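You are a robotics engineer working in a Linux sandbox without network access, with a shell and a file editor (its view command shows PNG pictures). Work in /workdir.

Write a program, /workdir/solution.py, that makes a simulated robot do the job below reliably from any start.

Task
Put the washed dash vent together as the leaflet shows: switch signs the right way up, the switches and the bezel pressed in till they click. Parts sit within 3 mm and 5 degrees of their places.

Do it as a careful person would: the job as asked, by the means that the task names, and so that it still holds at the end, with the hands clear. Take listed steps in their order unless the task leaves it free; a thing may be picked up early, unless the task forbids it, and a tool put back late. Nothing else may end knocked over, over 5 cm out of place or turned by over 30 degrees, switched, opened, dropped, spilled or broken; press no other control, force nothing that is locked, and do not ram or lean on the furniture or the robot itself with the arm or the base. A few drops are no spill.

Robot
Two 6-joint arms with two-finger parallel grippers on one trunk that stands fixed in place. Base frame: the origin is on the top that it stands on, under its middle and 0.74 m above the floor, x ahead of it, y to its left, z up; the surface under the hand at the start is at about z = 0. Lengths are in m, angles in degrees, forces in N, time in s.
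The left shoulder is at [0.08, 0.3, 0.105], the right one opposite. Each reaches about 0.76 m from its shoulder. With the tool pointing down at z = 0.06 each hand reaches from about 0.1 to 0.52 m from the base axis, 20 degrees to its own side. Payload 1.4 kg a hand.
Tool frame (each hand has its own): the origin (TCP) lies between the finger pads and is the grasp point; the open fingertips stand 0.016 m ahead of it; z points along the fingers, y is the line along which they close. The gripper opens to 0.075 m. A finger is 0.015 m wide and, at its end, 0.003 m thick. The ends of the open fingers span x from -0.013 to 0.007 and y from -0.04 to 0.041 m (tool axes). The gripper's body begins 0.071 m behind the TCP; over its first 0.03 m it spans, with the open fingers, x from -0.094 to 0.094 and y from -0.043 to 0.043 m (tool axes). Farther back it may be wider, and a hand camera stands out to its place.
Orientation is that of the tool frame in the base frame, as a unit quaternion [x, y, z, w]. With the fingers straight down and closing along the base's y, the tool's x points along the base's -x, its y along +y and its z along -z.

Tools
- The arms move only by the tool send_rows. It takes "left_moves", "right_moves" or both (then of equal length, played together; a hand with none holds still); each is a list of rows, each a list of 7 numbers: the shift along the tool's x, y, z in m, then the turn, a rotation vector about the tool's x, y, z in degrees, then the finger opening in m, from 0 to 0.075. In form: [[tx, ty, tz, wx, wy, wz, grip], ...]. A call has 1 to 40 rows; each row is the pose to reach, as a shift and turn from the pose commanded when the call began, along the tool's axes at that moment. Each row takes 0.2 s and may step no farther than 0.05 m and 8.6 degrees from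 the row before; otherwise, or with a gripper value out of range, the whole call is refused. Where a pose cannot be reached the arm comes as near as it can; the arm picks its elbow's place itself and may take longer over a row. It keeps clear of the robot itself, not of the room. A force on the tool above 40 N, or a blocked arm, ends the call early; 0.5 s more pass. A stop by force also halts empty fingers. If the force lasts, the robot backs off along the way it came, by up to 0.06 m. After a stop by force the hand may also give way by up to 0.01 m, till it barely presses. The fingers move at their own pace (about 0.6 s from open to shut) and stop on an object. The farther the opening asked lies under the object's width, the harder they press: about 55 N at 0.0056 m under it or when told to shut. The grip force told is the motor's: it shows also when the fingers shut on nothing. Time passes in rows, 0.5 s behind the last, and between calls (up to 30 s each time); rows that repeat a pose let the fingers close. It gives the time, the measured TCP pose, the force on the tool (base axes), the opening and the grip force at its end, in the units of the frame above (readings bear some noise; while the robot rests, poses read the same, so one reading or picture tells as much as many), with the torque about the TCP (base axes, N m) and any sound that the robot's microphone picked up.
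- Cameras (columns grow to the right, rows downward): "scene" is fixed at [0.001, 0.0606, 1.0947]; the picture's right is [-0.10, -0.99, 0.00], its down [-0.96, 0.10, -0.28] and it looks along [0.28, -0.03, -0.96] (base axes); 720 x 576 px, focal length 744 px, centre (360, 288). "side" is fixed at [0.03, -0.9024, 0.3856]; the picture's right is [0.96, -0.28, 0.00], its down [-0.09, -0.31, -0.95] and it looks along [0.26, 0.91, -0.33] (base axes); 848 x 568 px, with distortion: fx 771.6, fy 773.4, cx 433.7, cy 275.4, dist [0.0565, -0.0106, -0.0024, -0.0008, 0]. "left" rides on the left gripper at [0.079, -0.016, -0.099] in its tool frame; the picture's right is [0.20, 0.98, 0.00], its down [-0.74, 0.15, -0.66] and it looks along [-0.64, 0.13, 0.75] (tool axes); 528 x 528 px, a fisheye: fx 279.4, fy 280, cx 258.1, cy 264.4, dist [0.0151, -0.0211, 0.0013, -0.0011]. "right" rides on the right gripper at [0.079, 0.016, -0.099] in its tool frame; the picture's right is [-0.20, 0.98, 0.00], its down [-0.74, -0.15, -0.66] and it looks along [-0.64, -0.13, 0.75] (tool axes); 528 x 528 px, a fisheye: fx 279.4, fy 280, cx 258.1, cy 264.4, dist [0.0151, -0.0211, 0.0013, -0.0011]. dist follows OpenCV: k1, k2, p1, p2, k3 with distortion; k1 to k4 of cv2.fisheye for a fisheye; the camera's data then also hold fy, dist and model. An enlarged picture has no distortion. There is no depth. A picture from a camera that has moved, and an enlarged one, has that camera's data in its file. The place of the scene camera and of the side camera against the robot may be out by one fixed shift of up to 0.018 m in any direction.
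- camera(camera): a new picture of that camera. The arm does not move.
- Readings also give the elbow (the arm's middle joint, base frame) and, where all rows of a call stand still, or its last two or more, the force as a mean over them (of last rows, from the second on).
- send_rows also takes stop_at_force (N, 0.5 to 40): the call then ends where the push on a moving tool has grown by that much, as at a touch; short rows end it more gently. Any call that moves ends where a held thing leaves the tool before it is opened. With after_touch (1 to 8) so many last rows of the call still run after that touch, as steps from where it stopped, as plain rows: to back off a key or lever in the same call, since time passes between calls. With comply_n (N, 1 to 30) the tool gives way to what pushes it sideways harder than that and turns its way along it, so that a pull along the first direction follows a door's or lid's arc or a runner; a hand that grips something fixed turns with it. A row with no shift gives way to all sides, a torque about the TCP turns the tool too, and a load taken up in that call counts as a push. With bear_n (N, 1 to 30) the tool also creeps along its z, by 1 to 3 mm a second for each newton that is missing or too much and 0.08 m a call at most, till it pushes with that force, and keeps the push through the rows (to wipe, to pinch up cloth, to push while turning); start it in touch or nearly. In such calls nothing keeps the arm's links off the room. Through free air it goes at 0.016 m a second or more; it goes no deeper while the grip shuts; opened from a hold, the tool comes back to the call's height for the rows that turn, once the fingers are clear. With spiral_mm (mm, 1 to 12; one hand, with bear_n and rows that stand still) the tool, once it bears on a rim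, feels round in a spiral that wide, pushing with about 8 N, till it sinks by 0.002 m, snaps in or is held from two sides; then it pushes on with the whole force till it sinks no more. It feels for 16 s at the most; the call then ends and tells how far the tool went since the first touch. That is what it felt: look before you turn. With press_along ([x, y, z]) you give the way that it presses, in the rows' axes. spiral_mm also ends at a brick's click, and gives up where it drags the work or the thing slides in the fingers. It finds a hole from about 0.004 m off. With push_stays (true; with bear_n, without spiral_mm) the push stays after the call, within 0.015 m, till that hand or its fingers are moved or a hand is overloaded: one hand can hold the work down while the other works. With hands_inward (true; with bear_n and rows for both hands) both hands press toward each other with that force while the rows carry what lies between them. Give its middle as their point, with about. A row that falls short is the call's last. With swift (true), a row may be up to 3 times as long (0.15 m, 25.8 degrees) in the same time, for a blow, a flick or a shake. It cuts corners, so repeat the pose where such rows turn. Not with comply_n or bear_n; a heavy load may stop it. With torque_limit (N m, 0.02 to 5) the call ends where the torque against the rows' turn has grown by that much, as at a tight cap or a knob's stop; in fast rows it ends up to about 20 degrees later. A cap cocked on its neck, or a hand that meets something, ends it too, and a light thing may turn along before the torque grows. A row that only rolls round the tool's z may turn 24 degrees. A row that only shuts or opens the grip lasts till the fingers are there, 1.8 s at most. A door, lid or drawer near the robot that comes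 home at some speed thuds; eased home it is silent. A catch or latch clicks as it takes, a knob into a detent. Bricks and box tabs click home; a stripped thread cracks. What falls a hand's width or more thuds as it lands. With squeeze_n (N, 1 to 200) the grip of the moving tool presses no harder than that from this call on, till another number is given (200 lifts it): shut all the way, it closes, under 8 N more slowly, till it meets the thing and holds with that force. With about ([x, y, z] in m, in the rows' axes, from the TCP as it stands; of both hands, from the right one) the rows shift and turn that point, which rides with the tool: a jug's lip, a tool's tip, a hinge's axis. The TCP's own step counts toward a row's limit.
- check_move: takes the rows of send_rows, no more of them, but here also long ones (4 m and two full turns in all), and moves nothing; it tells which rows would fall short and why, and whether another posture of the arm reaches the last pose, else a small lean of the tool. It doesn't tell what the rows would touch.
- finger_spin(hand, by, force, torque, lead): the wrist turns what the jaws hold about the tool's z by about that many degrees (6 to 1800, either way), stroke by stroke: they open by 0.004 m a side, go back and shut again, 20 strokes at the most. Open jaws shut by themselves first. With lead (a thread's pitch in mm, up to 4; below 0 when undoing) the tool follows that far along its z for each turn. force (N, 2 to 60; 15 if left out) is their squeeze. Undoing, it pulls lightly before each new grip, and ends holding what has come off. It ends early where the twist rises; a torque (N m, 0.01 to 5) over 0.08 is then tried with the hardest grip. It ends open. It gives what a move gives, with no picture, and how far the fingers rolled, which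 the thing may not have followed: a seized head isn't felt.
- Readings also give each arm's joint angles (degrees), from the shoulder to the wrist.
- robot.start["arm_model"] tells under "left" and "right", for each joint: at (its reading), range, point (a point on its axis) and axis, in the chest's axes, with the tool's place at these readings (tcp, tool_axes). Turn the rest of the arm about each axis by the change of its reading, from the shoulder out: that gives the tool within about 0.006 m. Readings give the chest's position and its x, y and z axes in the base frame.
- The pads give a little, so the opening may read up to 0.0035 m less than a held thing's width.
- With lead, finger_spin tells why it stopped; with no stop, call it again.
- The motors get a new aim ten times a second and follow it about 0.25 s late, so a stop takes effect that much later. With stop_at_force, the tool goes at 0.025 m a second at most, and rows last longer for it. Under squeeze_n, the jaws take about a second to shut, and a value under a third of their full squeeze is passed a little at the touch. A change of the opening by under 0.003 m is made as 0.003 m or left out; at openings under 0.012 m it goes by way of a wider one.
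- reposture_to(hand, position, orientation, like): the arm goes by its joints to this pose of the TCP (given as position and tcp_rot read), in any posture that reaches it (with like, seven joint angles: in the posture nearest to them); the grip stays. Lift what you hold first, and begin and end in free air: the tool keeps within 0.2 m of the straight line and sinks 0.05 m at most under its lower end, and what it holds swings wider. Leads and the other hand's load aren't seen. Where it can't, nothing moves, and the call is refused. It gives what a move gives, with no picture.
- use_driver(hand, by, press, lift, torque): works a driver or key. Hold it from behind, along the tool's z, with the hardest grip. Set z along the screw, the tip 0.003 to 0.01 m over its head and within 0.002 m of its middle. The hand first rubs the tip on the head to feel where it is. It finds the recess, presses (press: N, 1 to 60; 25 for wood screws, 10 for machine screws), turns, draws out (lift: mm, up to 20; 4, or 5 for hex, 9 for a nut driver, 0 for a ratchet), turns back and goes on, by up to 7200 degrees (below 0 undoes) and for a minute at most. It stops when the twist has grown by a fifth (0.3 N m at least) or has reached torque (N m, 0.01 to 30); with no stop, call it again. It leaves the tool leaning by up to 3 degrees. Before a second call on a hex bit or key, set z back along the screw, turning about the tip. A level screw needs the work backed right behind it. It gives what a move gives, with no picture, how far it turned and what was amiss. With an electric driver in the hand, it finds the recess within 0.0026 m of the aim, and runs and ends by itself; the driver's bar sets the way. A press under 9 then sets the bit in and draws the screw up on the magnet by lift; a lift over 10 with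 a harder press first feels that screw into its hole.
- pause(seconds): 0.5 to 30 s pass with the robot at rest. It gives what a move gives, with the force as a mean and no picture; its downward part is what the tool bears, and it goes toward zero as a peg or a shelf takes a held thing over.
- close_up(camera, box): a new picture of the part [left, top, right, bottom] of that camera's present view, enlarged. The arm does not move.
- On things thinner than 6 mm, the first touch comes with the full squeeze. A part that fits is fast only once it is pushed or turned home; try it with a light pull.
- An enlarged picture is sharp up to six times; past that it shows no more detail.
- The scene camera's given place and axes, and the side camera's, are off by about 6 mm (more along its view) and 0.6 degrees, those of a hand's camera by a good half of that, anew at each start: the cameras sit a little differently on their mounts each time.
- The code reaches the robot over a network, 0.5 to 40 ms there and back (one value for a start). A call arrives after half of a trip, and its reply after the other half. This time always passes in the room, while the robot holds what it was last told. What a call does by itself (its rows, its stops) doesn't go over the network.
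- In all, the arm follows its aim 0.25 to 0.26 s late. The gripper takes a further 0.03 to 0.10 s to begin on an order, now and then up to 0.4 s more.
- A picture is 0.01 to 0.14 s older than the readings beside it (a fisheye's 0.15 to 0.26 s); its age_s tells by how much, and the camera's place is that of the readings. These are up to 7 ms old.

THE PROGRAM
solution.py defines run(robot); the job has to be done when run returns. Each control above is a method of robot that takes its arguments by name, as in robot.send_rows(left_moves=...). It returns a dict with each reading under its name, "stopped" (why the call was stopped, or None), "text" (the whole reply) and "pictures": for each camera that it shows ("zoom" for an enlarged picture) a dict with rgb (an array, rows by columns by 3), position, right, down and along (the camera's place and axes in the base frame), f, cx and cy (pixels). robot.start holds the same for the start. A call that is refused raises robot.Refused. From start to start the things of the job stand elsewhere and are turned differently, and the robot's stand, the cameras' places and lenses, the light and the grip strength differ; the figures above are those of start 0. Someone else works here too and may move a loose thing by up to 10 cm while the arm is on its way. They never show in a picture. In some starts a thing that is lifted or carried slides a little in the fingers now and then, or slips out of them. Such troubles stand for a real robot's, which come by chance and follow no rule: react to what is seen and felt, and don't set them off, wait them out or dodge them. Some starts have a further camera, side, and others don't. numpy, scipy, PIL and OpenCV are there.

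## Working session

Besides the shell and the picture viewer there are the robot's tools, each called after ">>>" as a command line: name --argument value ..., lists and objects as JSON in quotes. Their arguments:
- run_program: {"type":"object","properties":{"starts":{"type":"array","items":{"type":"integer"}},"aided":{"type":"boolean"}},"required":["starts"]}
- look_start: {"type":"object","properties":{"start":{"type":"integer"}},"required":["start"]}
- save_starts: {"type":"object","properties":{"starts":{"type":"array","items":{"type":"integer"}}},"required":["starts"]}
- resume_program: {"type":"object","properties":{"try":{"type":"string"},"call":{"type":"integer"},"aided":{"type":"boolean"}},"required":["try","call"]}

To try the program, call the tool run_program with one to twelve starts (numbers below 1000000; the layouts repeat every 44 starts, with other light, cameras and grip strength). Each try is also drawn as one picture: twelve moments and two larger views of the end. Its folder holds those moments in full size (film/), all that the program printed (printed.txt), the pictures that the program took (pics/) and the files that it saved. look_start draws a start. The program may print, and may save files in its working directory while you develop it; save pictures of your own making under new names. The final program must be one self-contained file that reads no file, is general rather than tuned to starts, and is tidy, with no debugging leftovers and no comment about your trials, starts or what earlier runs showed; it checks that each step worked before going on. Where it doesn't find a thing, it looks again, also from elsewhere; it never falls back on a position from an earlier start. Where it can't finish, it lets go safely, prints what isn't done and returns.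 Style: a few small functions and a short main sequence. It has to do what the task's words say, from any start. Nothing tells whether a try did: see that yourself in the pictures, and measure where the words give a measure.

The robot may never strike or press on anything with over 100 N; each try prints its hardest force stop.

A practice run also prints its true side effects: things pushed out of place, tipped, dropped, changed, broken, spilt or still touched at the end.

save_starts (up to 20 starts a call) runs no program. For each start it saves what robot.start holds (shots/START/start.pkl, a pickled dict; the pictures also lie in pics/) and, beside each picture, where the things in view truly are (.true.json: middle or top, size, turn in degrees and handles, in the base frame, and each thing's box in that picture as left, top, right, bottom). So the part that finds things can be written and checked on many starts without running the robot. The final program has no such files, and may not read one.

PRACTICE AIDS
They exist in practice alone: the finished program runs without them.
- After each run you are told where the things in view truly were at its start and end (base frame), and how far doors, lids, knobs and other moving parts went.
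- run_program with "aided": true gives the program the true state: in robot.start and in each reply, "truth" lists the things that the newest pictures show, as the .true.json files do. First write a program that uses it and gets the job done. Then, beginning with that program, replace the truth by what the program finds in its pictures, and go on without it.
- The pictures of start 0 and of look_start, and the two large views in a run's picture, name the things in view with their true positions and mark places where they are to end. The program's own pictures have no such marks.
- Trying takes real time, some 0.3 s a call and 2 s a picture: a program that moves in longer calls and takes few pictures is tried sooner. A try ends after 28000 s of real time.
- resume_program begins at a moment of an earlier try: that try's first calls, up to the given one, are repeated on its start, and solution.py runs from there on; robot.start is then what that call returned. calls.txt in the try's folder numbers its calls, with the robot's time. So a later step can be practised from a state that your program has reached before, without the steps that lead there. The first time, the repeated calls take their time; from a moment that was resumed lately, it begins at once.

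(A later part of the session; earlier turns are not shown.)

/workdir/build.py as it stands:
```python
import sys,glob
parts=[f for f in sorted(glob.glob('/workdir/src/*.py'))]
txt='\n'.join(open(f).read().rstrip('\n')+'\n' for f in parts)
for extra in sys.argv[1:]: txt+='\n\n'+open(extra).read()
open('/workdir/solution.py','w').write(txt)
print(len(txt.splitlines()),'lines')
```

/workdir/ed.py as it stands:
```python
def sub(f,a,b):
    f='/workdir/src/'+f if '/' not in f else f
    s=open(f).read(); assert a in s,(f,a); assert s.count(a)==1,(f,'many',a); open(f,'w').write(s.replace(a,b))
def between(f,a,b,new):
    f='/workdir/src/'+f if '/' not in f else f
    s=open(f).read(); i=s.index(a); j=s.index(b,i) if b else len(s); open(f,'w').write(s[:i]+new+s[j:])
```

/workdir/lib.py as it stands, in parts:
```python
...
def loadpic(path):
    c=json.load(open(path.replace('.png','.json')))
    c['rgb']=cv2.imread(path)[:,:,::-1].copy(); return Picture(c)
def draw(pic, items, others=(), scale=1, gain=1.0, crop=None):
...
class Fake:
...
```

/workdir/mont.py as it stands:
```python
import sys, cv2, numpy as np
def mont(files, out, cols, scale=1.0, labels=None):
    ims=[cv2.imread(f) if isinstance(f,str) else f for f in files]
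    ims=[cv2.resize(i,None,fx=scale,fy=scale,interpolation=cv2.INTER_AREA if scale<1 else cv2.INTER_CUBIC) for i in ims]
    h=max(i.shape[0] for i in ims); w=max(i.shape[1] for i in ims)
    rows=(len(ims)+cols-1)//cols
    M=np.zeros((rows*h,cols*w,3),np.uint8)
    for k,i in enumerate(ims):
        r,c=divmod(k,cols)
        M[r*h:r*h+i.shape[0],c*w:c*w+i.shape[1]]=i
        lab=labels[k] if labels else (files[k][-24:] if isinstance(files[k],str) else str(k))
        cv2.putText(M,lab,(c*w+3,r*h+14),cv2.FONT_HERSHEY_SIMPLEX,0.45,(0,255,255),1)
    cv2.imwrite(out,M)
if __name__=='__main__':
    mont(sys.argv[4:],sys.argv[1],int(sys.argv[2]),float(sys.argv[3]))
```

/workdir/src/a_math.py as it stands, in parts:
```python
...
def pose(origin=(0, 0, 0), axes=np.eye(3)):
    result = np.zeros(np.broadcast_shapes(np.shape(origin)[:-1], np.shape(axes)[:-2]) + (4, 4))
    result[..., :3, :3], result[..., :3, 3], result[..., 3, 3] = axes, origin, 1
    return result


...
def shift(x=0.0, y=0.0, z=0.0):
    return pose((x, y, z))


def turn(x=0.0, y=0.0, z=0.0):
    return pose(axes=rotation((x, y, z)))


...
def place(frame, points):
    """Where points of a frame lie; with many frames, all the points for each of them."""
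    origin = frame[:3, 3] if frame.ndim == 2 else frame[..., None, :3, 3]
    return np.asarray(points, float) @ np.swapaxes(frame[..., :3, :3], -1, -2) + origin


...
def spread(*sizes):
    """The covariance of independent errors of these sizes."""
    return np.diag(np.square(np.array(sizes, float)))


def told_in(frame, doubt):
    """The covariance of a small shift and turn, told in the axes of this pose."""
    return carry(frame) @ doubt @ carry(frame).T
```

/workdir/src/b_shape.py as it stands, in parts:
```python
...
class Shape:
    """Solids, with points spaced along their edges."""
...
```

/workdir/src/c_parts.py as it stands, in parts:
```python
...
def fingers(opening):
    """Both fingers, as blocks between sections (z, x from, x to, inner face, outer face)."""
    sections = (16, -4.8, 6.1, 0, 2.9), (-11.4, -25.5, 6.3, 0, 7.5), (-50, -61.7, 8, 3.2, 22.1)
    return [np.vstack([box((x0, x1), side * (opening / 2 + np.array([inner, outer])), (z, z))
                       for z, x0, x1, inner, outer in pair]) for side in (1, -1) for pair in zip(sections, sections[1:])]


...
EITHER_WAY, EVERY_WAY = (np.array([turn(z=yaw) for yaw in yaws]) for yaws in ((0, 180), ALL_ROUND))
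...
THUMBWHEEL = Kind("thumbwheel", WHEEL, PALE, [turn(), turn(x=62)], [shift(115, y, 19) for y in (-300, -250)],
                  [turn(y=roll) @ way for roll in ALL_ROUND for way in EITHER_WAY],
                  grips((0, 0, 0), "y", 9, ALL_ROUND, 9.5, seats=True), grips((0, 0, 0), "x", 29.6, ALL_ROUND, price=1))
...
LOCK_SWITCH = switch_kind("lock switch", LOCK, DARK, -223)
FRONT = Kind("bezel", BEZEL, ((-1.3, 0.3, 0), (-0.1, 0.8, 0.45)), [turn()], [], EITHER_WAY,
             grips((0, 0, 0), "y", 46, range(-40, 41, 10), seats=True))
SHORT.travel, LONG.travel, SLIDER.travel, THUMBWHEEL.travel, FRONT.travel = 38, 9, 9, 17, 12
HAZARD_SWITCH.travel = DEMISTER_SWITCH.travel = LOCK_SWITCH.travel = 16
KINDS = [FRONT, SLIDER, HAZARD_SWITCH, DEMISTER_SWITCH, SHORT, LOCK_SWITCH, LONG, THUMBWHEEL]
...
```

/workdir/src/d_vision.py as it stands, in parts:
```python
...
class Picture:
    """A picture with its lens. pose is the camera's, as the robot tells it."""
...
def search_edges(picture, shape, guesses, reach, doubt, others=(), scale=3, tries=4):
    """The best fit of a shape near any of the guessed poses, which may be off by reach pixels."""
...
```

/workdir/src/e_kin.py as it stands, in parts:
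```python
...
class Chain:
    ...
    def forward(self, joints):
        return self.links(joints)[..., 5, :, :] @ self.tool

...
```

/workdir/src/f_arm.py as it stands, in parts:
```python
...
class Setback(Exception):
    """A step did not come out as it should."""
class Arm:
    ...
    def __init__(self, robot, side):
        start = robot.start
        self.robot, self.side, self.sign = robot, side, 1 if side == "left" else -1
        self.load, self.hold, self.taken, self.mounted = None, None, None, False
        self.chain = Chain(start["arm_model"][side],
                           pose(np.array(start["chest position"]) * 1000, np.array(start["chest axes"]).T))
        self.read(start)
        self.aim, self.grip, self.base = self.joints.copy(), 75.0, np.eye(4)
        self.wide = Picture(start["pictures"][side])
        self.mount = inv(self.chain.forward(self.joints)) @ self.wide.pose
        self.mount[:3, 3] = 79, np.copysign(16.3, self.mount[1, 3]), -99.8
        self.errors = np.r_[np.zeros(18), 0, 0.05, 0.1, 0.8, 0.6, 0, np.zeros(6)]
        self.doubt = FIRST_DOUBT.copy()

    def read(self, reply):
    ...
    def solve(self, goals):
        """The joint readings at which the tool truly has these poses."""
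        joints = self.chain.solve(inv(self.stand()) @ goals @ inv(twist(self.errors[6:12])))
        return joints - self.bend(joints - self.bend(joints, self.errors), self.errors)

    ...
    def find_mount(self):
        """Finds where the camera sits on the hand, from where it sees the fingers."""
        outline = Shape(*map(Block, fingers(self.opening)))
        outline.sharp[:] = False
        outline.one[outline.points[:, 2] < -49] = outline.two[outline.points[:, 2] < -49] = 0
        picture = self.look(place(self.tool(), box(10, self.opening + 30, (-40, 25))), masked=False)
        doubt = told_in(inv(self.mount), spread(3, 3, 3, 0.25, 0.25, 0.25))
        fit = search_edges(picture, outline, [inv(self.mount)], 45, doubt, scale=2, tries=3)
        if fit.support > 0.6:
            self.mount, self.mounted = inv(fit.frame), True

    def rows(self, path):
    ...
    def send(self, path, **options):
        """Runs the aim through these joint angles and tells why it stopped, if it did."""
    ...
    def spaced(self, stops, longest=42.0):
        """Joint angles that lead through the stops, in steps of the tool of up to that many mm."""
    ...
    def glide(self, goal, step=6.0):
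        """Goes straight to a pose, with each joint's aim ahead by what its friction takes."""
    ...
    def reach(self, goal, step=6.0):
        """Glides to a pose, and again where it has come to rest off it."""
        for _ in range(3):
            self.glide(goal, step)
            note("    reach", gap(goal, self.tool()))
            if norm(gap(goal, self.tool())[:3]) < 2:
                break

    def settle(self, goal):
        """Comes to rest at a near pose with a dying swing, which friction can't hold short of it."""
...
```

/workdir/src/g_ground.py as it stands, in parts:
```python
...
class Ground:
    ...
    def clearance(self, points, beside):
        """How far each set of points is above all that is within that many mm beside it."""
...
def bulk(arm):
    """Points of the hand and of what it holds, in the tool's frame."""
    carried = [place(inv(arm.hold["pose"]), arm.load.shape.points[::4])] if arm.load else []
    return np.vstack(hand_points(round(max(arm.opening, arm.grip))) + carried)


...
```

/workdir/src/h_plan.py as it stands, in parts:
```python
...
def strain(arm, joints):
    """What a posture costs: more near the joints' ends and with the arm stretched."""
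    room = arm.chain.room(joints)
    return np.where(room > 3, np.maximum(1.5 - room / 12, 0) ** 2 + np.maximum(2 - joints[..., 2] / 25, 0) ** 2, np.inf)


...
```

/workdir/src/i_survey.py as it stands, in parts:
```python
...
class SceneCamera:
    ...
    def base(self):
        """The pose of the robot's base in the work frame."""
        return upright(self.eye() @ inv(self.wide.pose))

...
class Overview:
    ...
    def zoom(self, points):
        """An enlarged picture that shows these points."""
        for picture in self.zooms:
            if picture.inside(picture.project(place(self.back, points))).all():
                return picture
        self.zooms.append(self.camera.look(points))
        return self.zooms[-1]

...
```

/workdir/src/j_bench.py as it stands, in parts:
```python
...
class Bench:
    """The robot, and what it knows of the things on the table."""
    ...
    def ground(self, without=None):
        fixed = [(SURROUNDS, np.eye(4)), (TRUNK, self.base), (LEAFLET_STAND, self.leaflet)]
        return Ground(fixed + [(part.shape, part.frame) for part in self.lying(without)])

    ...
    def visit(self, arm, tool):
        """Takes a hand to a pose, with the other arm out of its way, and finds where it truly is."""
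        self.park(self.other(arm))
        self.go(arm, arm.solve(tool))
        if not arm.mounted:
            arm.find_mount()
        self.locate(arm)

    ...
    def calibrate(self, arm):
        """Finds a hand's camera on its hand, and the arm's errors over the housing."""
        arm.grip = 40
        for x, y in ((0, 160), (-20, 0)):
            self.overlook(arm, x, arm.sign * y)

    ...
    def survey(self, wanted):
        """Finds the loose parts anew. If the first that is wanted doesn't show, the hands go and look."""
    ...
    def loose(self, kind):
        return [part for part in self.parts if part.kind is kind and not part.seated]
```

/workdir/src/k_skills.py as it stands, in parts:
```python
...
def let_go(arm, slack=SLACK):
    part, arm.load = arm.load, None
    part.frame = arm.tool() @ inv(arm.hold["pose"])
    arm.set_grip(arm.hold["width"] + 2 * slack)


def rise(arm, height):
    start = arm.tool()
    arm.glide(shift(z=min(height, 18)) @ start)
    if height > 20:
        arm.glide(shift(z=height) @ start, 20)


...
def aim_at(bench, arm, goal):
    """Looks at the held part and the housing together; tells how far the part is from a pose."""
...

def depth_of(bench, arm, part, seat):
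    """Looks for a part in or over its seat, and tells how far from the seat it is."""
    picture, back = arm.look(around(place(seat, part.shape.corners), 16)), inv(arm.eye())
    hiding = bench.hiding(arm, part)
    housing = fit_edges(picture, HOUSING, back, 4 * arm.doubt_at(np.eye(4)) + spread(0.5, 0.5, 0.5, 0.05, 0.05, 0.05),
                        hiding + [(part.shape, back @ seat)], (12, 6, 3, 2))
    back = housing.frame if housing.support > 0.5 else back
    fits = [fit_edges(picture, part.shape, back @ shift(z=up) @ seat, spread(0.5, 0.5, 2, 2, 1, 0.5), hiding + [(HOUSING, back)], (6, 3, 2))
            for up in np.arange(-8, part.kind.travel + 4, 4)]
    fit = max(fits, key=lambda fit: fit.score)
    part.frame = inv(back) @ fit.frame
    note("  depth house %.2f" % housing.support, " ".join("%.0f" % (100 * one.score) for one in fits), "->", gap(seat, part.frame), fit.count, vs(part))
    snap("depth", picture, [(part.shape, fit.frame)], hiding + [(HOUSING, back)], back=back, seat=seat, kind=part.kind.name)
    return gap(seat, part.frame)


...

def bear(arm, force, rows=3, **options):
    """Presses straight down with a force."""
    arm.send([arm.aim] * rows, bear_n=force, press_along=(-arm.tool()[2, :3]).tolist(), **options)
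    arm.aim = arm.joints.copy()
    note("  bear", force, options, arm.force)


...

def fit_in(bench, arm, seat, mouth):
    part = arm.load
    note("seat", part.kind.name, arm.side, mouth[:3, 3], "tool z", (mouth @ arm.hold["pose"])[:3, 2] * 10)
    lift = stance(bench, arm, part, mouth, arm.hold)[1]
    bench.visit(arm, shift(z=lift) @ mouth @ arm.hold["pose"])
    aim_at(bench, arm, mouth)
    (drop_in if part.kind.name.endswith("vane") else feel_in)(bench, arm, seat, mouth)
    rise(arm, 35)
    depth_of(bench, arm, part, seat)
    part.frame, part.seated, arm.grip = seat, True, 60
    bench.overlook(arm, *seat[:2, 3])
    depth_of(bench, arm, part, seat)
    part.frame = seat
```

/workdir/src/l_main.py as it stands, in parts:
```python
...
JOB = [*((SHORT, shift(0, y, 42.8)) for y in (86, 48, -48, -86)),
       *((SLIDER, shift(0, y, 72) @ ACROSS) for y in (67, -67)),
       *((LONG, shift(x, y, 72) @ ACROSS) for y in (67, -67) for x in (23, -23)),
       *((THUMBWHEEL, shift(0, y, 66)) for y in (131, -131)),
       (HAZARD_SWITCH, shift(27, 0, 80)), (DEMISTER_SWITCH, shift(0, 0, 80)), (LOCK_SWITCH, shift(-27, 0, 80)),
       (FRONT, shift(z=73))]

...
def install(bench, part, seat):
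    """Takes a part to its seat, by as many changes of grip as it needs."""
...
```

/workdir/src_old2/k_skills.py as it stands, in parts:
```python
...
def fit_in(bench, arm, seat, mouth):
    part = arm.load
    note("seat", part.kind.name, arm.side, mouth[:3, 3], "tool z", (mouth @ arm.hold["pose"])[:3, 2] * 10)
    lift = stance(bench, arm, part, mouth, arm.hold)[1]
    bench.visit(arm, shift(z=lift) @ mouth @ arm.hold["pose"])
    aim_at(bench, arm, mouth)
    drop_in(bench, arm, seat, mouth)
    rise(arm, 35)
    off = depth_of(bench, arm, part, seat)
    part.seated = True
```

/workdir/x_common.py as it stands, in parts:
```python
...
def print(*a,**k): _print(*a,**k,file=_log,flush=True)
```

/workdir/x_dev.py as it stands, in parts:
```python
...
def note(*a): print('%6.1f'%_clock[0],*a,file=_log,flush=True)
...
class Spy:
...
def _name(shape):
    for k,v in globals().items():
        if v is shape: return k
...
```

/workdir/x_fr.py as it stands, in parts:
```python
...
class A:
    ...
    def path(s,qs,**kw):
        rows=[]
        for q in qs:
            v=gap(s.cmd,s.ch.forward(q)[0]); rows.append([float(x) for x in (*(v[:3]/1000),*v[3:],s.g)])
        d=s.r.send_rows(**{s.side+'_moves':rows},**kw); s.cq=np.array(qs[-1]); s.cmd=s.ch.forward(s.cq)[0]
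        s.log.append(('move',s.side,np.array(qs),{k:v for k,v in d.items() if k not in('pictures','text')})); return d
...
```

View /workdir/v/a.png

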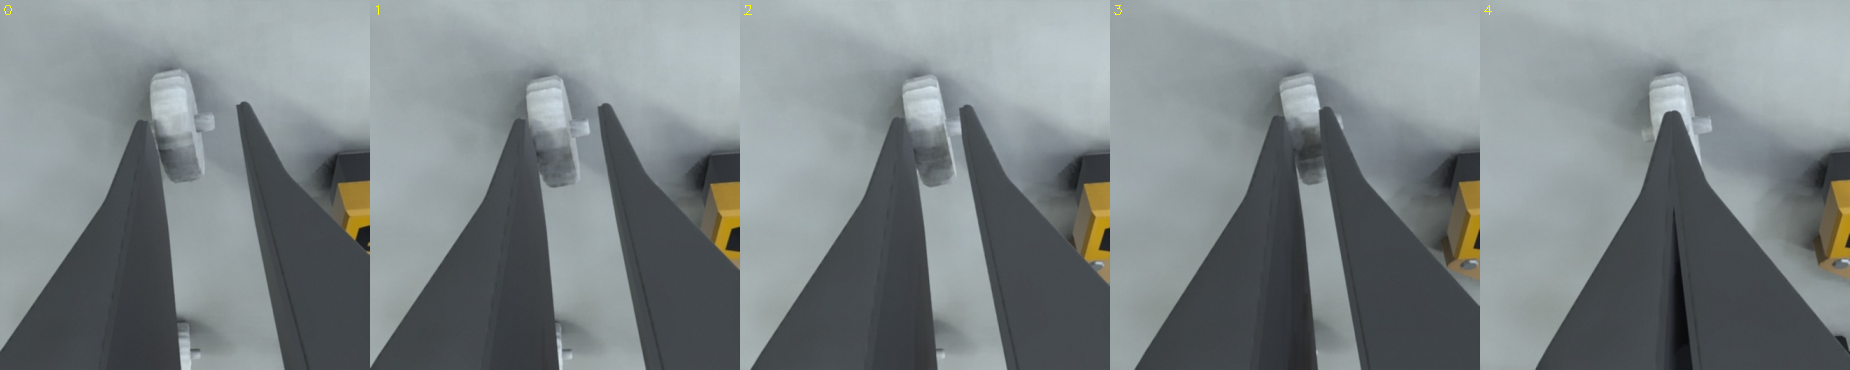

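```bash
cd /workdir && cat > vl.py <<'E'
from lib import *
def load(f):
    d=pickle.load(open(f,'rb')); p=Picture.__new__(Picture); p.rgb=cv2.imdecode(d['png'],1); p.blocked=cv2.imdecode(d['blocked'],0)
    p.focal,p.centre,p.fisheye=d['focal'],d['centre'],d['fisheye']; p.size=np.array(p.rgb.shape[1::-1]); p.tones=cv2.GaussianBlur(p.rgb.astype(np.float32)+25,(0,0),0.7)
    d['pic']=p; d['items']=[(globals()[s],F) for s,F in d['items']]; d['others']=[(globals()[s],F) for s,F in d['others']]
    if 'kind' in d: d['kind']=[k for k in KINDS if k.name==d['kind']][0]
    return d
E
ls runs/021_start1/pics runs/019_start1/pics | tr '\n' ' ' | cut -c1-900; python3 - <<'E'
from vl import *
d=load('runs/019_start1/s002_sight.pkl'); F=d['items'][0][1]
a=Arm(Fake(1),'right'); print('wheel in tool at s002',(a.mount@F)[:3,3],'\n',(inv(d['back'])@F), 'tool',(inv(d['back'])@inv(a.mount))[:3])
p2=loadpic(sorted(glob.glob('runs/019_start1/pics/*zoom.png'))[-1]); p=loadpic(sorted(glob.glob('runs/021_start1/pics/*zoom.png'))[0])
print(p2.pose[:3,3],p.pose[:3,3],gap(p2.pose,p.pose))
f=search_edges(p,WHEEL,[inv(p.pose)@p2.pose@F],40,spread(10,10,10,3,3,3)); print(f.support,(a.mount@f.frame)[:3,3])
E
```

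```text
runs/019_start1/pics: 000_left.json 000_left.png 000_right.json 000_right.png 000_scene.json 000_scene.png 000_side.json 000_side.png 004_zoom.json 004_zoom.png 005_left.json 005_left.png 007_left.json 007_left.png 012_zoom.json 012_zoom.png 013_right.json 013_right.png 015_zoom.json 015_zoom.png 016_right.json 016_right.png 019_scene.json 019_scene.png 020_zoom.json 020_zoom.png 021_zoom.json 021_zoom.png 022_zoom.json 022_zoom.png 023_zoom.json 023_zoom.png 024_zoom.json 024_zoom.png 025_zoom.json 025_zoom.png 026_zoom.json 026_zoom.png 027_zoom.json 027_zoom.png 028_zoom.json 028_zoom.png 029_zoom.json 029_zoom.png 030_zoom.json 030_zoom.png 032_zoom.json 032_zoom.png 033_zoom.json 033_zoom.png 034_zoom.json 034_zoom.png 037_zoom.json 037_zoom.png 038_right.json 038_right.png 039_zoom.json 039_zoom.png 042_zoom.json 042_zoom.png  runs/021_start1/pics: 045_zoom.json 045_zoom.png 048_zo
wheel in tool at s002 [ 4.85 -1.72 37.46] 
 [[  -0.72    0.69    0.    153.37]
 [  -0.69   -0.72    0.01 -446.83]
 [   0.01    0.01    1.     15.28]
 [   0.      0.      0.      1.  ]] tool [[  -0.71   -0.7     0.11  151.55]
 [  -0.69    0.72    0.12 -446.63]
 [  -0.16    0.01   -0.99   53.05]]
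[ 332.6 -470.3  148.3] [ 330.4 -471.7  129.5] [ -0.46 -15.99  10.22  -0.57  -0.55  -0.11]
0.6710918401379014 [-0.68 -0.44 21.94]
```

```bash
cd /workdir && python3 - <<'E'
from vl import *
d=load('runs/019_start1/s002_sight.pkl'); F=d['items'][0][1]
a=Arm(Fake(1),'right')
p2=loadpic(sorted(glob.glob('runs/019_start1/pics/*zoom.png'))[-1]); fs=sorted(glob.glob('runs/021_start1/pics/*zoom.png')); ims=[]
for k,op in ((0,21),(3,8.2),(4,0)):
    p=loadpic(fs[k])
    f=search_edges(p,WHEEL,[inv(p.pose)@p2.pose@F],40,spread(10,10,30,3,3,3)); print(f.support,(a.mount@f.frame)[:3,3])
    ims.append(draw(p,[(WHEEL,f.frame),(Shape(*map(Block,fingers(op))),inv(a.mount))],scale=2,crop=(130,50,430,330)))
cv2.imwrite('v/a.png',np.hstack(ims))
E
grep -n "mount\|locate" runs/019_start1/log.txt
```

```text
0.672198890678431 [-0.71 -0.44 21.99]
0.5375369002332697 [-3.97  3.83 22.67]
0.5430151397049116 [-3.76  4.1  22.16]
1:   8.6   locate wider 0.37 0.89
2:   8.6   locate left 0.89 0.87 500 [ 3.6 -9.1 -3.6 -2.1 -0.9  3.7]
3:  11.2   locate left 0.93 0.91 500 [ 1.  -0.4 -0.2 -0.2  0.2  0.1]
4:  25.9   locate right 0.86 0.85 500 [ 8.9 -2.7  3.1 -0.1  0.2 -1.9]
5:  28.2   locate right 0.86 0.85 500 [-3.1 -4.2  0.3  0.2  0.1  0.1]
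38:  52.5   locate right 0.85 0.73 500 [-3.4 -0.8 -3.1  0.3 -0.9  0.1]
```

View /workdir/v/a.png

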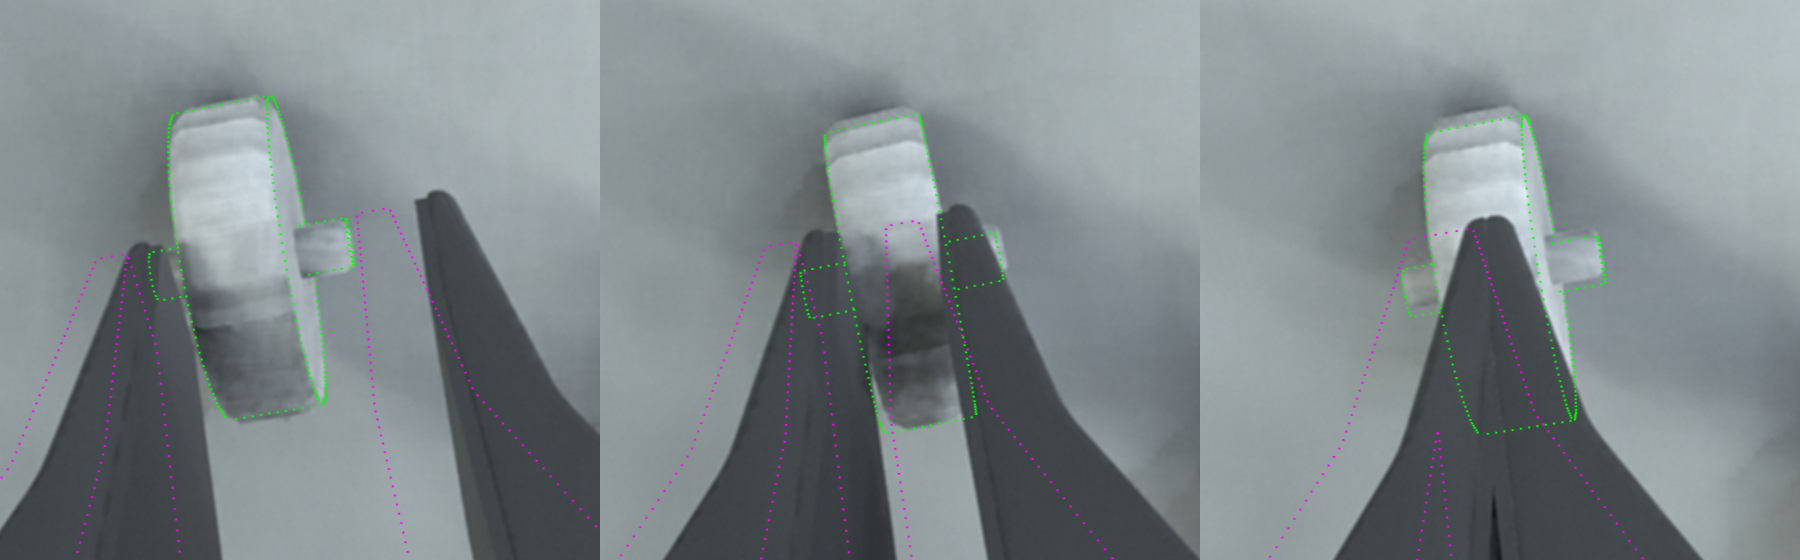

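```bash
cd /workdir && python3 - <<'E'
from vl import *
a=Arm(Fake(1),'right'); ims=[]
for f,op in (('runs/019_start1/pics/000_right.png',75),('runs/019_start1/pics/015_zoom.png',40),('runs/019_start1/pics/042_zoom.png',21),('runs/021_start1/pics/045_zoom.png',21)):
    p=loadpic(f); print(p.focal,p.centre,open(f.replace('.png','.json')).read()[-150:].replace('\n',''))
    ims.append(draw(p,[(Shape(*map(Block,fingers(op))),inv(a.mount))],scale=0.9))
cv2.imwrite('v/a.png',np.hstack(ims))
E
head -3 runs/021_start1/printed.txt; grep -c . runs/019_start1/calls.txt
```

```text
[279.4 280. ] [257.6 263.9]  -0.1299, -0.7651], "f": 279.4, "cx": 258.1, "cy": 264.4, "fy": 280.0, "dist": [0.0151, -0.0211, 0.0013, -0.0011], "model": "fisheye", "age_s": 0.233}
[703.9 703.9] [260.5 240.8] [-0.7259, 0.6846, 0.0674], "down": [0.4159, 0.3587, 0.8356], "along": [0.5478, 0.6346, -0.5451], "f": 703.9, "cx": 261.0, "cy": 241.3, "age_s": 0.233}
[990. 990.] [275.7 495.2]  [-0.5023, 0.8645, 0.0189], "down": [0.5685, 0.3136, 0.7606], "along": [0.6516, 0.3927, -0.649], "f": 990.0, "cx": 276.2, "cy": 495.7, "age_s": 0.227}
[761.1 761.1] [257.3 277.1] : [-0.497, 0.8676, 0.0112], "down": [0.561, 0.3114, 0.7671], "along": [0.6621, 0.3876, -0.6415], "f": 761.1, "cx": 257.8, "cy": 277.6, "age_s": 0.213}
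0 [([0.553, -0.334, 0.015], 0, -55.0), ([0.427, -0.414, 0.015], 12, 134.0)]
0.017 0.2
1 [([0.553, -0.334, 0.015], 0, -55.0), ([0.426, -0.414, 0.015], 11, 134.0)]
39
```

View /workdir/v/a.png

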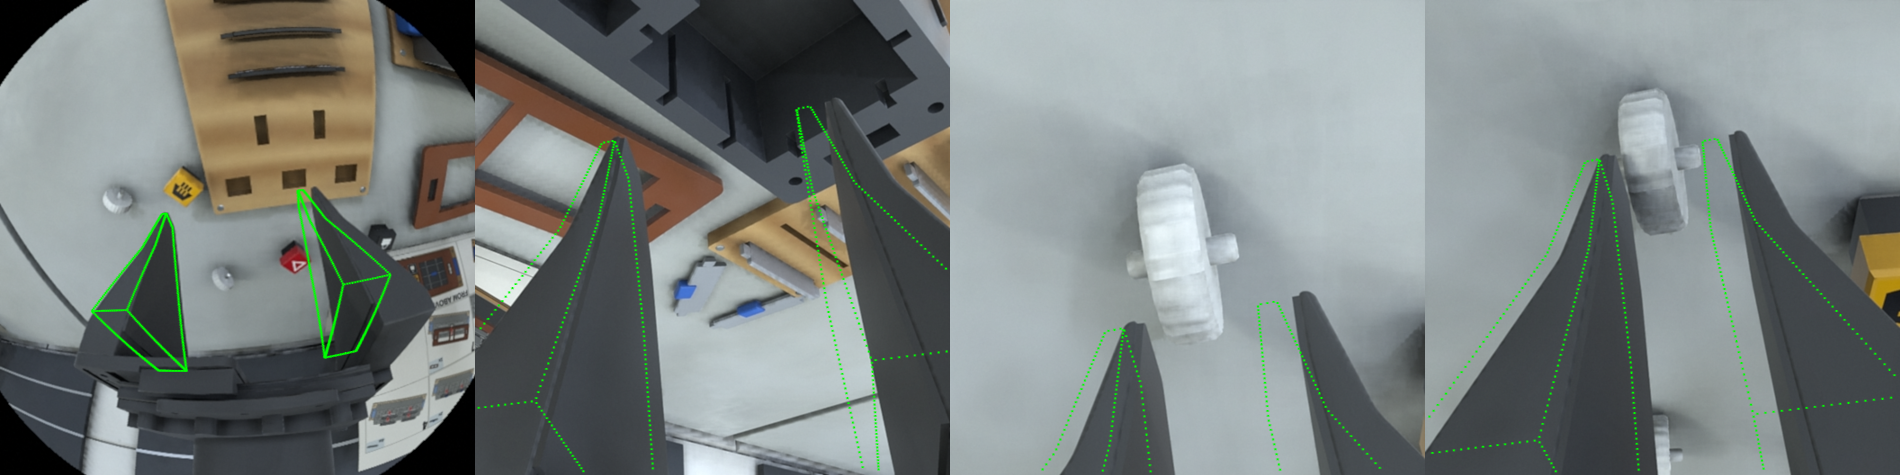

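```bash
cd /workdir && cat > t30.py <<'E'
from vl import *
for d in sys.argv[1:]:
    n=int(d.split('start')[1]); calls=[l.split() for l in open(d+'/calls.txt')]
    zs=sorted(glob.glob(d+'/pics/*zoom.png'))[:3]
    for side in ('left','right'):
        a=Arm(Fake(n),side); given=inv(a.chain.forward(a.joints))@a.wide.pose
        first=sorted(glob.glob(d+'/pics/*_%s.png'%side))[1]; k=int(first.split('/')[-1][:3]); p=loadpic(d+'/pics/%03d_zoom.png'%(k-1))
        w=loadpic(first)
        outline=Shape(*map(Block,fingers(40))); outline.sharp[:]=False
        outline.one[outline.points[:, 2] < -49] = outline.two[outline.points[:, 2] < -49] = 0
        s='%2d %5s given %s zoomturn %s'%(n,side,given[:3,3].round(1),gap(w.pose,p.pose)[3:].round(1))
        for sig in (3,10):
            fit=search_edges(p,outline,[inv(a.mount)],45,told_in(inv(a.mount),spread(sig,sig,sig,.25,.25,.25)),scale=2,tries=3)
            s+=' | %.2f %s'%(fit.support,inv(fit.frame)[:3,3].round(1))
        print(s)
E
python3 t30.py runs/019_start* runs/018_start1 runs/017_start{8,31}
```

```text
 1  left given [ 79.  -16.5 -99.8] zoomturn [-0.  0. -0.] | 0.81 [ 77.9 -14.1 -97. ] | 0.81 [ 77.9 -14.  -96.9]
 1 right given [  77.9   16.2 -100.1] zoomturn [-0.  0. -0.] | 0.42 [  76.2   10.6 -100.8] | 0.44 [  74.8   10.4 -102.9]
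12  left given [ 79.1 -16.6 -99.8] zoomturn [-0. -0. -0.] | 0.86 [ 78.9 -15.1 -98.7] | 0.86 [ 78.9 -15.1 -98.6]
12 right given [  78.5   15.7 -100. ] zoomturn [ 0. -0. -0.] | 0.76 [ 74.7  18.3 -94.1] | 0.77 [ 74.5  18.3 -93.8]
14  left given [ 78.9 -16.4 -99.9] zoomturn [ 0. -0. -0.] | 0.73 [ 80.7 -18.1 -99.4] | 0.72 [ 80.7 -18.1 -99.4]
14 right given [  78.5   17.5 -100.3] zoomturn [-0.  0.  0.] | 0.76 [ 78.1  17.9 -99. ] | 0.76 [ 78.1  17.9 -99. ]
 2  left given [ 79.  -16.4 -99.7] zoomturn [ 0.  0. -0.] | 0.80 [ 77.6 -15.4 -98.9] | 0.80 [ 77.6 -15.4 -98.9]
 2 right given [ 79.   17.5 -99.7] zoomturn [-0. -0.  0.] | 0.81 [ 78.9  17.6 -99.3] | 0.80 [ 78.9  17.7 -99.3]
 6  left given [ 78.9 -16.4 -99.7] zoomturn [ 0. -0.  0.] | 0.78 [ 79.2 -14.  -99.6] | 0.78 [ 79.2 -14.  -99.6]
 6 right given [  77.8   16.6 -100. ] zoomturn [-0.  0. -0.] | 0.82 [ 78.1  15.6 -99. ] | 0.82 [ 78.1  15.6 -99. ]
 1  left given [ 79.  -16.5 -99.8] zoomturn [-0. -0.  0.] | 0.81 [ 77.9 -14.1 -97. ] | 0.81 [ 77.9 -14.  -96.9]
 1 right given [  77.9   16.2 -100.1] zoomturn [-0.  0. -0.] | 0.42 [ 75.4  11.  -98.5] | 0.45 [ 74.9  10.8 -97.3]
 8  left given [ 79.2 -16.2 -99.8] zoomturn [-0.   0.1 -0. ] | 0.87 [ 79.1 -16.6 -95.7] | 0.87 [ 79.1 -16.6 -95.6]
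 8 right given [  80.2   16.1 -100.1] zoomturn [-0.  -0.1  0. ] | 0.87 [  81.8   12.7 -100.7] | 0.87 [  81.9   12.6 -100.8]
31  left given [ 79.1 -16.8 -99.6] zoomturn [-0.   0.1 -0. ] | 0.50 [ 78.5 -15.4 -96. ] | 0.79 [ 77.  -15.8 -92.4]
31 right given [  79.5   17.3 -100. ] zoomturn [-0. -0. -0.] | 0.82 [ 79.8  19.8 -96.2] | 0.83 [ 79.7  19.9 -96.1]
```

```bash
cd /workdir && python3 - <<'E'
from ed import *
sub('f_arm.py','''        doubt = told_in(inv(self.mount), spread(3, 3, 3, 0.25, 0.25, 0.25))
        fit = search_edges(picture, outline, [inv(self.mount)], 45, doubt, scale=2, tries=3)
        if fit.support > 0.6:
            self.mount, self.mounted = inv(fit.frame), True
''','''        guesses = [shift(z=nearer) @ inv(self.mount) for nearer in range(-16, 17, 4)]
        fit = search_edges(picture, outline, guesses, 70, told_in(inv(self.mount), spread(8, 8, 8, 0.3, 0.3, 0.3)), scale=2, tries=8)
        note("mount", self.side, "%.2f" % fit.support, inv(fit.frame)[:3, 3])
        if fit.support > max(self.mounted, 0.55):
            self.mount, self.mounted = inv(fit.frame), fit.support
''')
sub('f_arm.py','None, None, None, False','None, None, None, 0.0')
sub('j_bench.py','if not arm.mounted:','if arm.mounted < 0.7 and not arm.load:')
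s=open('t30.py').read().replace('for sig in (3,10):','for sig in (8,):').replace('[inv(a.mount)],45','[shift(z=nearer) @ inv(a.mount) for nearer in range(-16, 17, 4)],70').replace('tries=3','tries=8').replace("given %s zoomturn %s'%(n,side,given[:3,3].round(1),gap(w.pose,p.pose)[3:].round(1))","'%(n,side)").replace("inv(fit.frame)[:3,3].round(1))","gap(a.mount,inv(fit.frame)).round(1))")
open('t30.py','w').write(s)
E
python3 t30.py runs/019_start* runs/017_start{8,31}
```

```text
 1  left  | 0.81 [ 2.  -0.7  3.2  0.1  0.2  0.2]
 1 right  | 0.79 [-3.7 -0.4 11.  -0.1 -0.1  0.2]
12  left  | 0.86 [ 1.2 -0.5  1.1  0.1  0.1 -0.2]
12 right  | 0.77 [ 2.9 -0.9  7.2 -0.1 -0.1  0.3]
14  left  | 0.72 [-1.4 -1.8 -1.   0.2 -0.1 -0.1]
14 right  | 0.76 [ 1.8 -0.1  1.1  0.1 -0.1  0.2]
 2  left  | 0.80 [ 0.6  0.6  1.8  0.1  0.1 -0.2]
 2 right  | 0.82 [ 1.4 -0.5  0.3  0.  -0.2  0.3]
 6  left  | 0.79 [ 2.3  0.   0.4  0.2  0.1 -0. ]
 6 right  | 0.82 [-0.5  0.2  1.3  0.2 -0.   0.3]
 8  left  | 0.87 [-0.3 -2.9  3.1 -0.   0.1 -0.1]
 8 right  | 0.87 [-4.2 -0.9 -2.1  0.1  0.   0.2]
31  left  | 0.79 [ 0.1 -3.3  6.9  0.2  0.1 -0.1]
31 right  | 0.83 [ 3.4 -3.5  1.9 -0.  -0.2  0.2]
```

```bash
cd /workdir && cat > /tmp/k.py <<'E'
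import sys; sys.path.insert(0,'/workdir')
from ed import *
between('k_skills.py','def bear(','def fit_in(','''def press(arm, force):
    """Presses straight down, harder and harder, till it clicks or that force is reached; then eases off."""
    start, down = arm.aim, arm.base[:3, :3].T @ (0, 0, -1)
    for depth in range(6, 73, 6):
        stopped = arm.send([arm.chain.solve(pose(down * depth) @ arm.chain.forward(start))] * 3)
        note("  press", depth, arm.force, arm.tool()[:3, 3], "PD", arm.joints.round(3).tolist(), (arm.aim - arm.joints).round(3).tolist(), arm.force.tolist(), arm.reply[arm.side + "_moment"])
        if stopped or "click" in arm.reply["text"] or arm.force[2] > force:
            break
    clicked = "click" in arm.reply["text"]
    arm.send(arm.spaced([arm.aim, start, start], 20))
    return clicked


def feel_in(bench, arm, seat, mouth):
    """Sets a part on the mouth of its place, and feels round till it sinks in."""
    part = arm.load
    arm.reach(shift(z=8) @ mouth @ arm.hold["pose"], 12)
    arm.settle(shift(z=8) @ mouth @ arm.hold["pose"])
    aim_at(bench, arm, mouth)
    arm.glide(shift(z=-7) @ mouth @ arm.hold["pose"], 3)
    if aim_at(bench, arm, mouth)[2] > -3:
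        if not arm.send([arm.aim] * 3, bear_n=6, spiral_mm=3, press_along=(-arm.tool()[2, :3]).tolist()):
            arm.send([arm.solve(shift(z=-15) @ arm.tool())], stop_at_force=1)
        aim_at(bench, arm, mouth)
    arm.glide(shift(z=-2) @ seat @ arm.hold["pose"], 3)
    aim_at(bench, arm, seat)
    if part.kind is not THUMBWHEEL and part.kind is not FRONT:
        press(arm, 33)
        aim_at(bench, arm, seat)
    let_go(arm, 4)


''')
sub('k_skills.py','''    depth_of(bench, arm, part, seat)
    part.frame = seat
''','''    off = depth_of(bench, arm, part, seat)
    part.frame = seat
    for x, y in {FRONT: ((40, 118), (-40, -118), (-40, 118), (40, -118), (45, 0)), LOCK_SWITCH: ((-27, 0), (0, 0), (27, 0))}.get(part.kind, ()):
        keep(bench)
        arm.grip = 0
        tools = np.array([shift(x, y, seat[2, 3]) @ yaw @ turn(y=180 - tilt) @ shift(z=-16) for yaw in EVERY_WAY for tilt in (0, 15)])
        tool = tools[(strain(arm, arm.solve(tools)) + 20 * tools[:, 2, 2] + abs(arm.solve(tools)[:, 5]) / 300).argmin()]
        bench.visit(arm, shift(z=30) @ tool)
        arm.reach(shift(z=5) @ tool)
        arm.glide(tool)
        note("poke", x, y, press(arm, 33))
        rise(arm, 30)
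''')
sub('l_main.py','shift(0, y, 72) @','shift(0, y, 72.5) @')
sub('l_main.py','shift(x, y, 72) @','shift(x, y, 72.5) @')
for x in (27,0,-27): sub('l_main.py','shift(%d, 0, 80)'%x,'shift(%d, 0, 81)'%x)
sub('l_main.py','shift(z=73)','shift(z=75.5)')
sub('c_parts.py','= 38, 9, 9, 17, 12','= 38, 8.5, 8.5, 17, 9.5')
sub('c_parts.py','LOCK_SWITCH.travel = 16','LOCK_SWITCH.travel = 15')
open('/workdir/src/l_main.py','a').write('''

def withdraw(bench):
    """After a setback, lifts each hand clear and finds out whether it still holds its part."""
    for arm in bench.arms:
        arm.send([arm.aim])
        if arm.load and arm.opening < max(arm.hold["width"] - 4, 1.2):
            arm.load = None
        if (room := bench.ground().clearance(place(arm.tool(), bulk(arm)), MARGIN)) < MARGIN:
            with contextlib.suppress(Setback):
                rise(arm, min(MARGIN + 10 - room, 60))


def complete(bench, steps):
    """Does the first of these steps, and tells whether it is done."""
    kind, seat = steps[0]
    for attempt in range(6):
        try:
            held = [arm.load for arm in bench.arms if arm.load]
            if not held and (attempt or not bench.loose(kind)):
                bench.survey([kind for kind, _ in steps])
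            if not (parts := held or bench.loose(kind)):
                raise Setback(f"no {kind.name} is to be seen")
            install(bench, parts[attempt // 2 % len(parts)], seat)
            return True
        except (Setback, bench.scene.robot.Refused) as trouble:
            note("SETBACK", trouble, traceback.extract_tb(trouble.__traceback__)[-2].name)
            print(f"{kind.name}: {trouble}")
            withdraw(bench)
    return False
''')
open('/workdir/x_dev.py','a').write('''_spy=[None]
class _P(pickle.Pickler):
    def persistent_id(s,o):
        if isinstance(o,(Kind,Shape)): return _name(o)
        if isinstance(o,Spy): return 'spy'
    def reducer_override(s,o):
        if isinstance(o,type) and o.__name__ in ('Bench','Arm','Chain','Part','SceneCamera','Picture','Fit'): return (eval,(o.__name__,))
        return NotImplemented
def _flat(o):
    if isinstance(o,(Kind,Shape)): return ('G',_name(o))
    if isinstance(o,Spy): return ('S',)
    return None
def keep(bench):
    memo={}
    def enc(o):
        if _flat(o): return _flat(o)
        if isinstance(o,list): return ('L',[enc(x) for x in o])
        if type(o).__name__ in ('Bench','Arm','Chain','Part','SceneCamera','Picture','Fit'):
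            if id(o) in memo: return ('R',id(o))
            memo[id(o)]=1; return ('O',type(o).__name__,id(o),{k:enc(v) for k,v in o.__dict__.items() if k not in('maps','reply')})
        return ('V',o)
    pickle.dump((enc(bench),_W[0]),open('state_%d.pkl'%_n[0],'wb')); note('state',_n[0])
def restore(robot,path):
    memo={}
    def dec(e):
        if e[0]=='G': return globals()[e[1]]
        if e[0]=='S': return robot
        if e[0]=='L': return [dec(x) for x in e[1]]
        if e[0]=='R': return memo[e[1]]
        if e[0]=='V': return e[1]
        o=memo[e[2]]=object.__new__(globals()[e[1]]); o.__dict__.update({k:dec(v) for k,v in e[3].items()}); return o
    e,_W[0]=pickle.load(open(path,'rb')); _n[0]=int(path.split('_')[-1][:-4]); return dec(e)
''')
s=open('/workdir/x_dev.py').read(); i=s.index('_spy=[None]'); j=s.index('def _flat'); open('/workdir/x_dev.py','w').write(s[:i]+s[j:])
E
python3 /tmp/k.py; cat > x_r1.py <<'E'
def run(robot):
    robot=Spy(robot); b=Bench(robot)
    for a in b.arms: b.calibrate(a)
    for i in range(len(JOB)):
        if not complete(b,JOB[i:]): break
        note('done',i,'real %.0f'%(time.time()-_t0)); keep(b)
E
python3 build.py x_dev.py x_r1.py && python3 -c "
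import solution"; rm -f log.txt
```

```text
1690 lines
```

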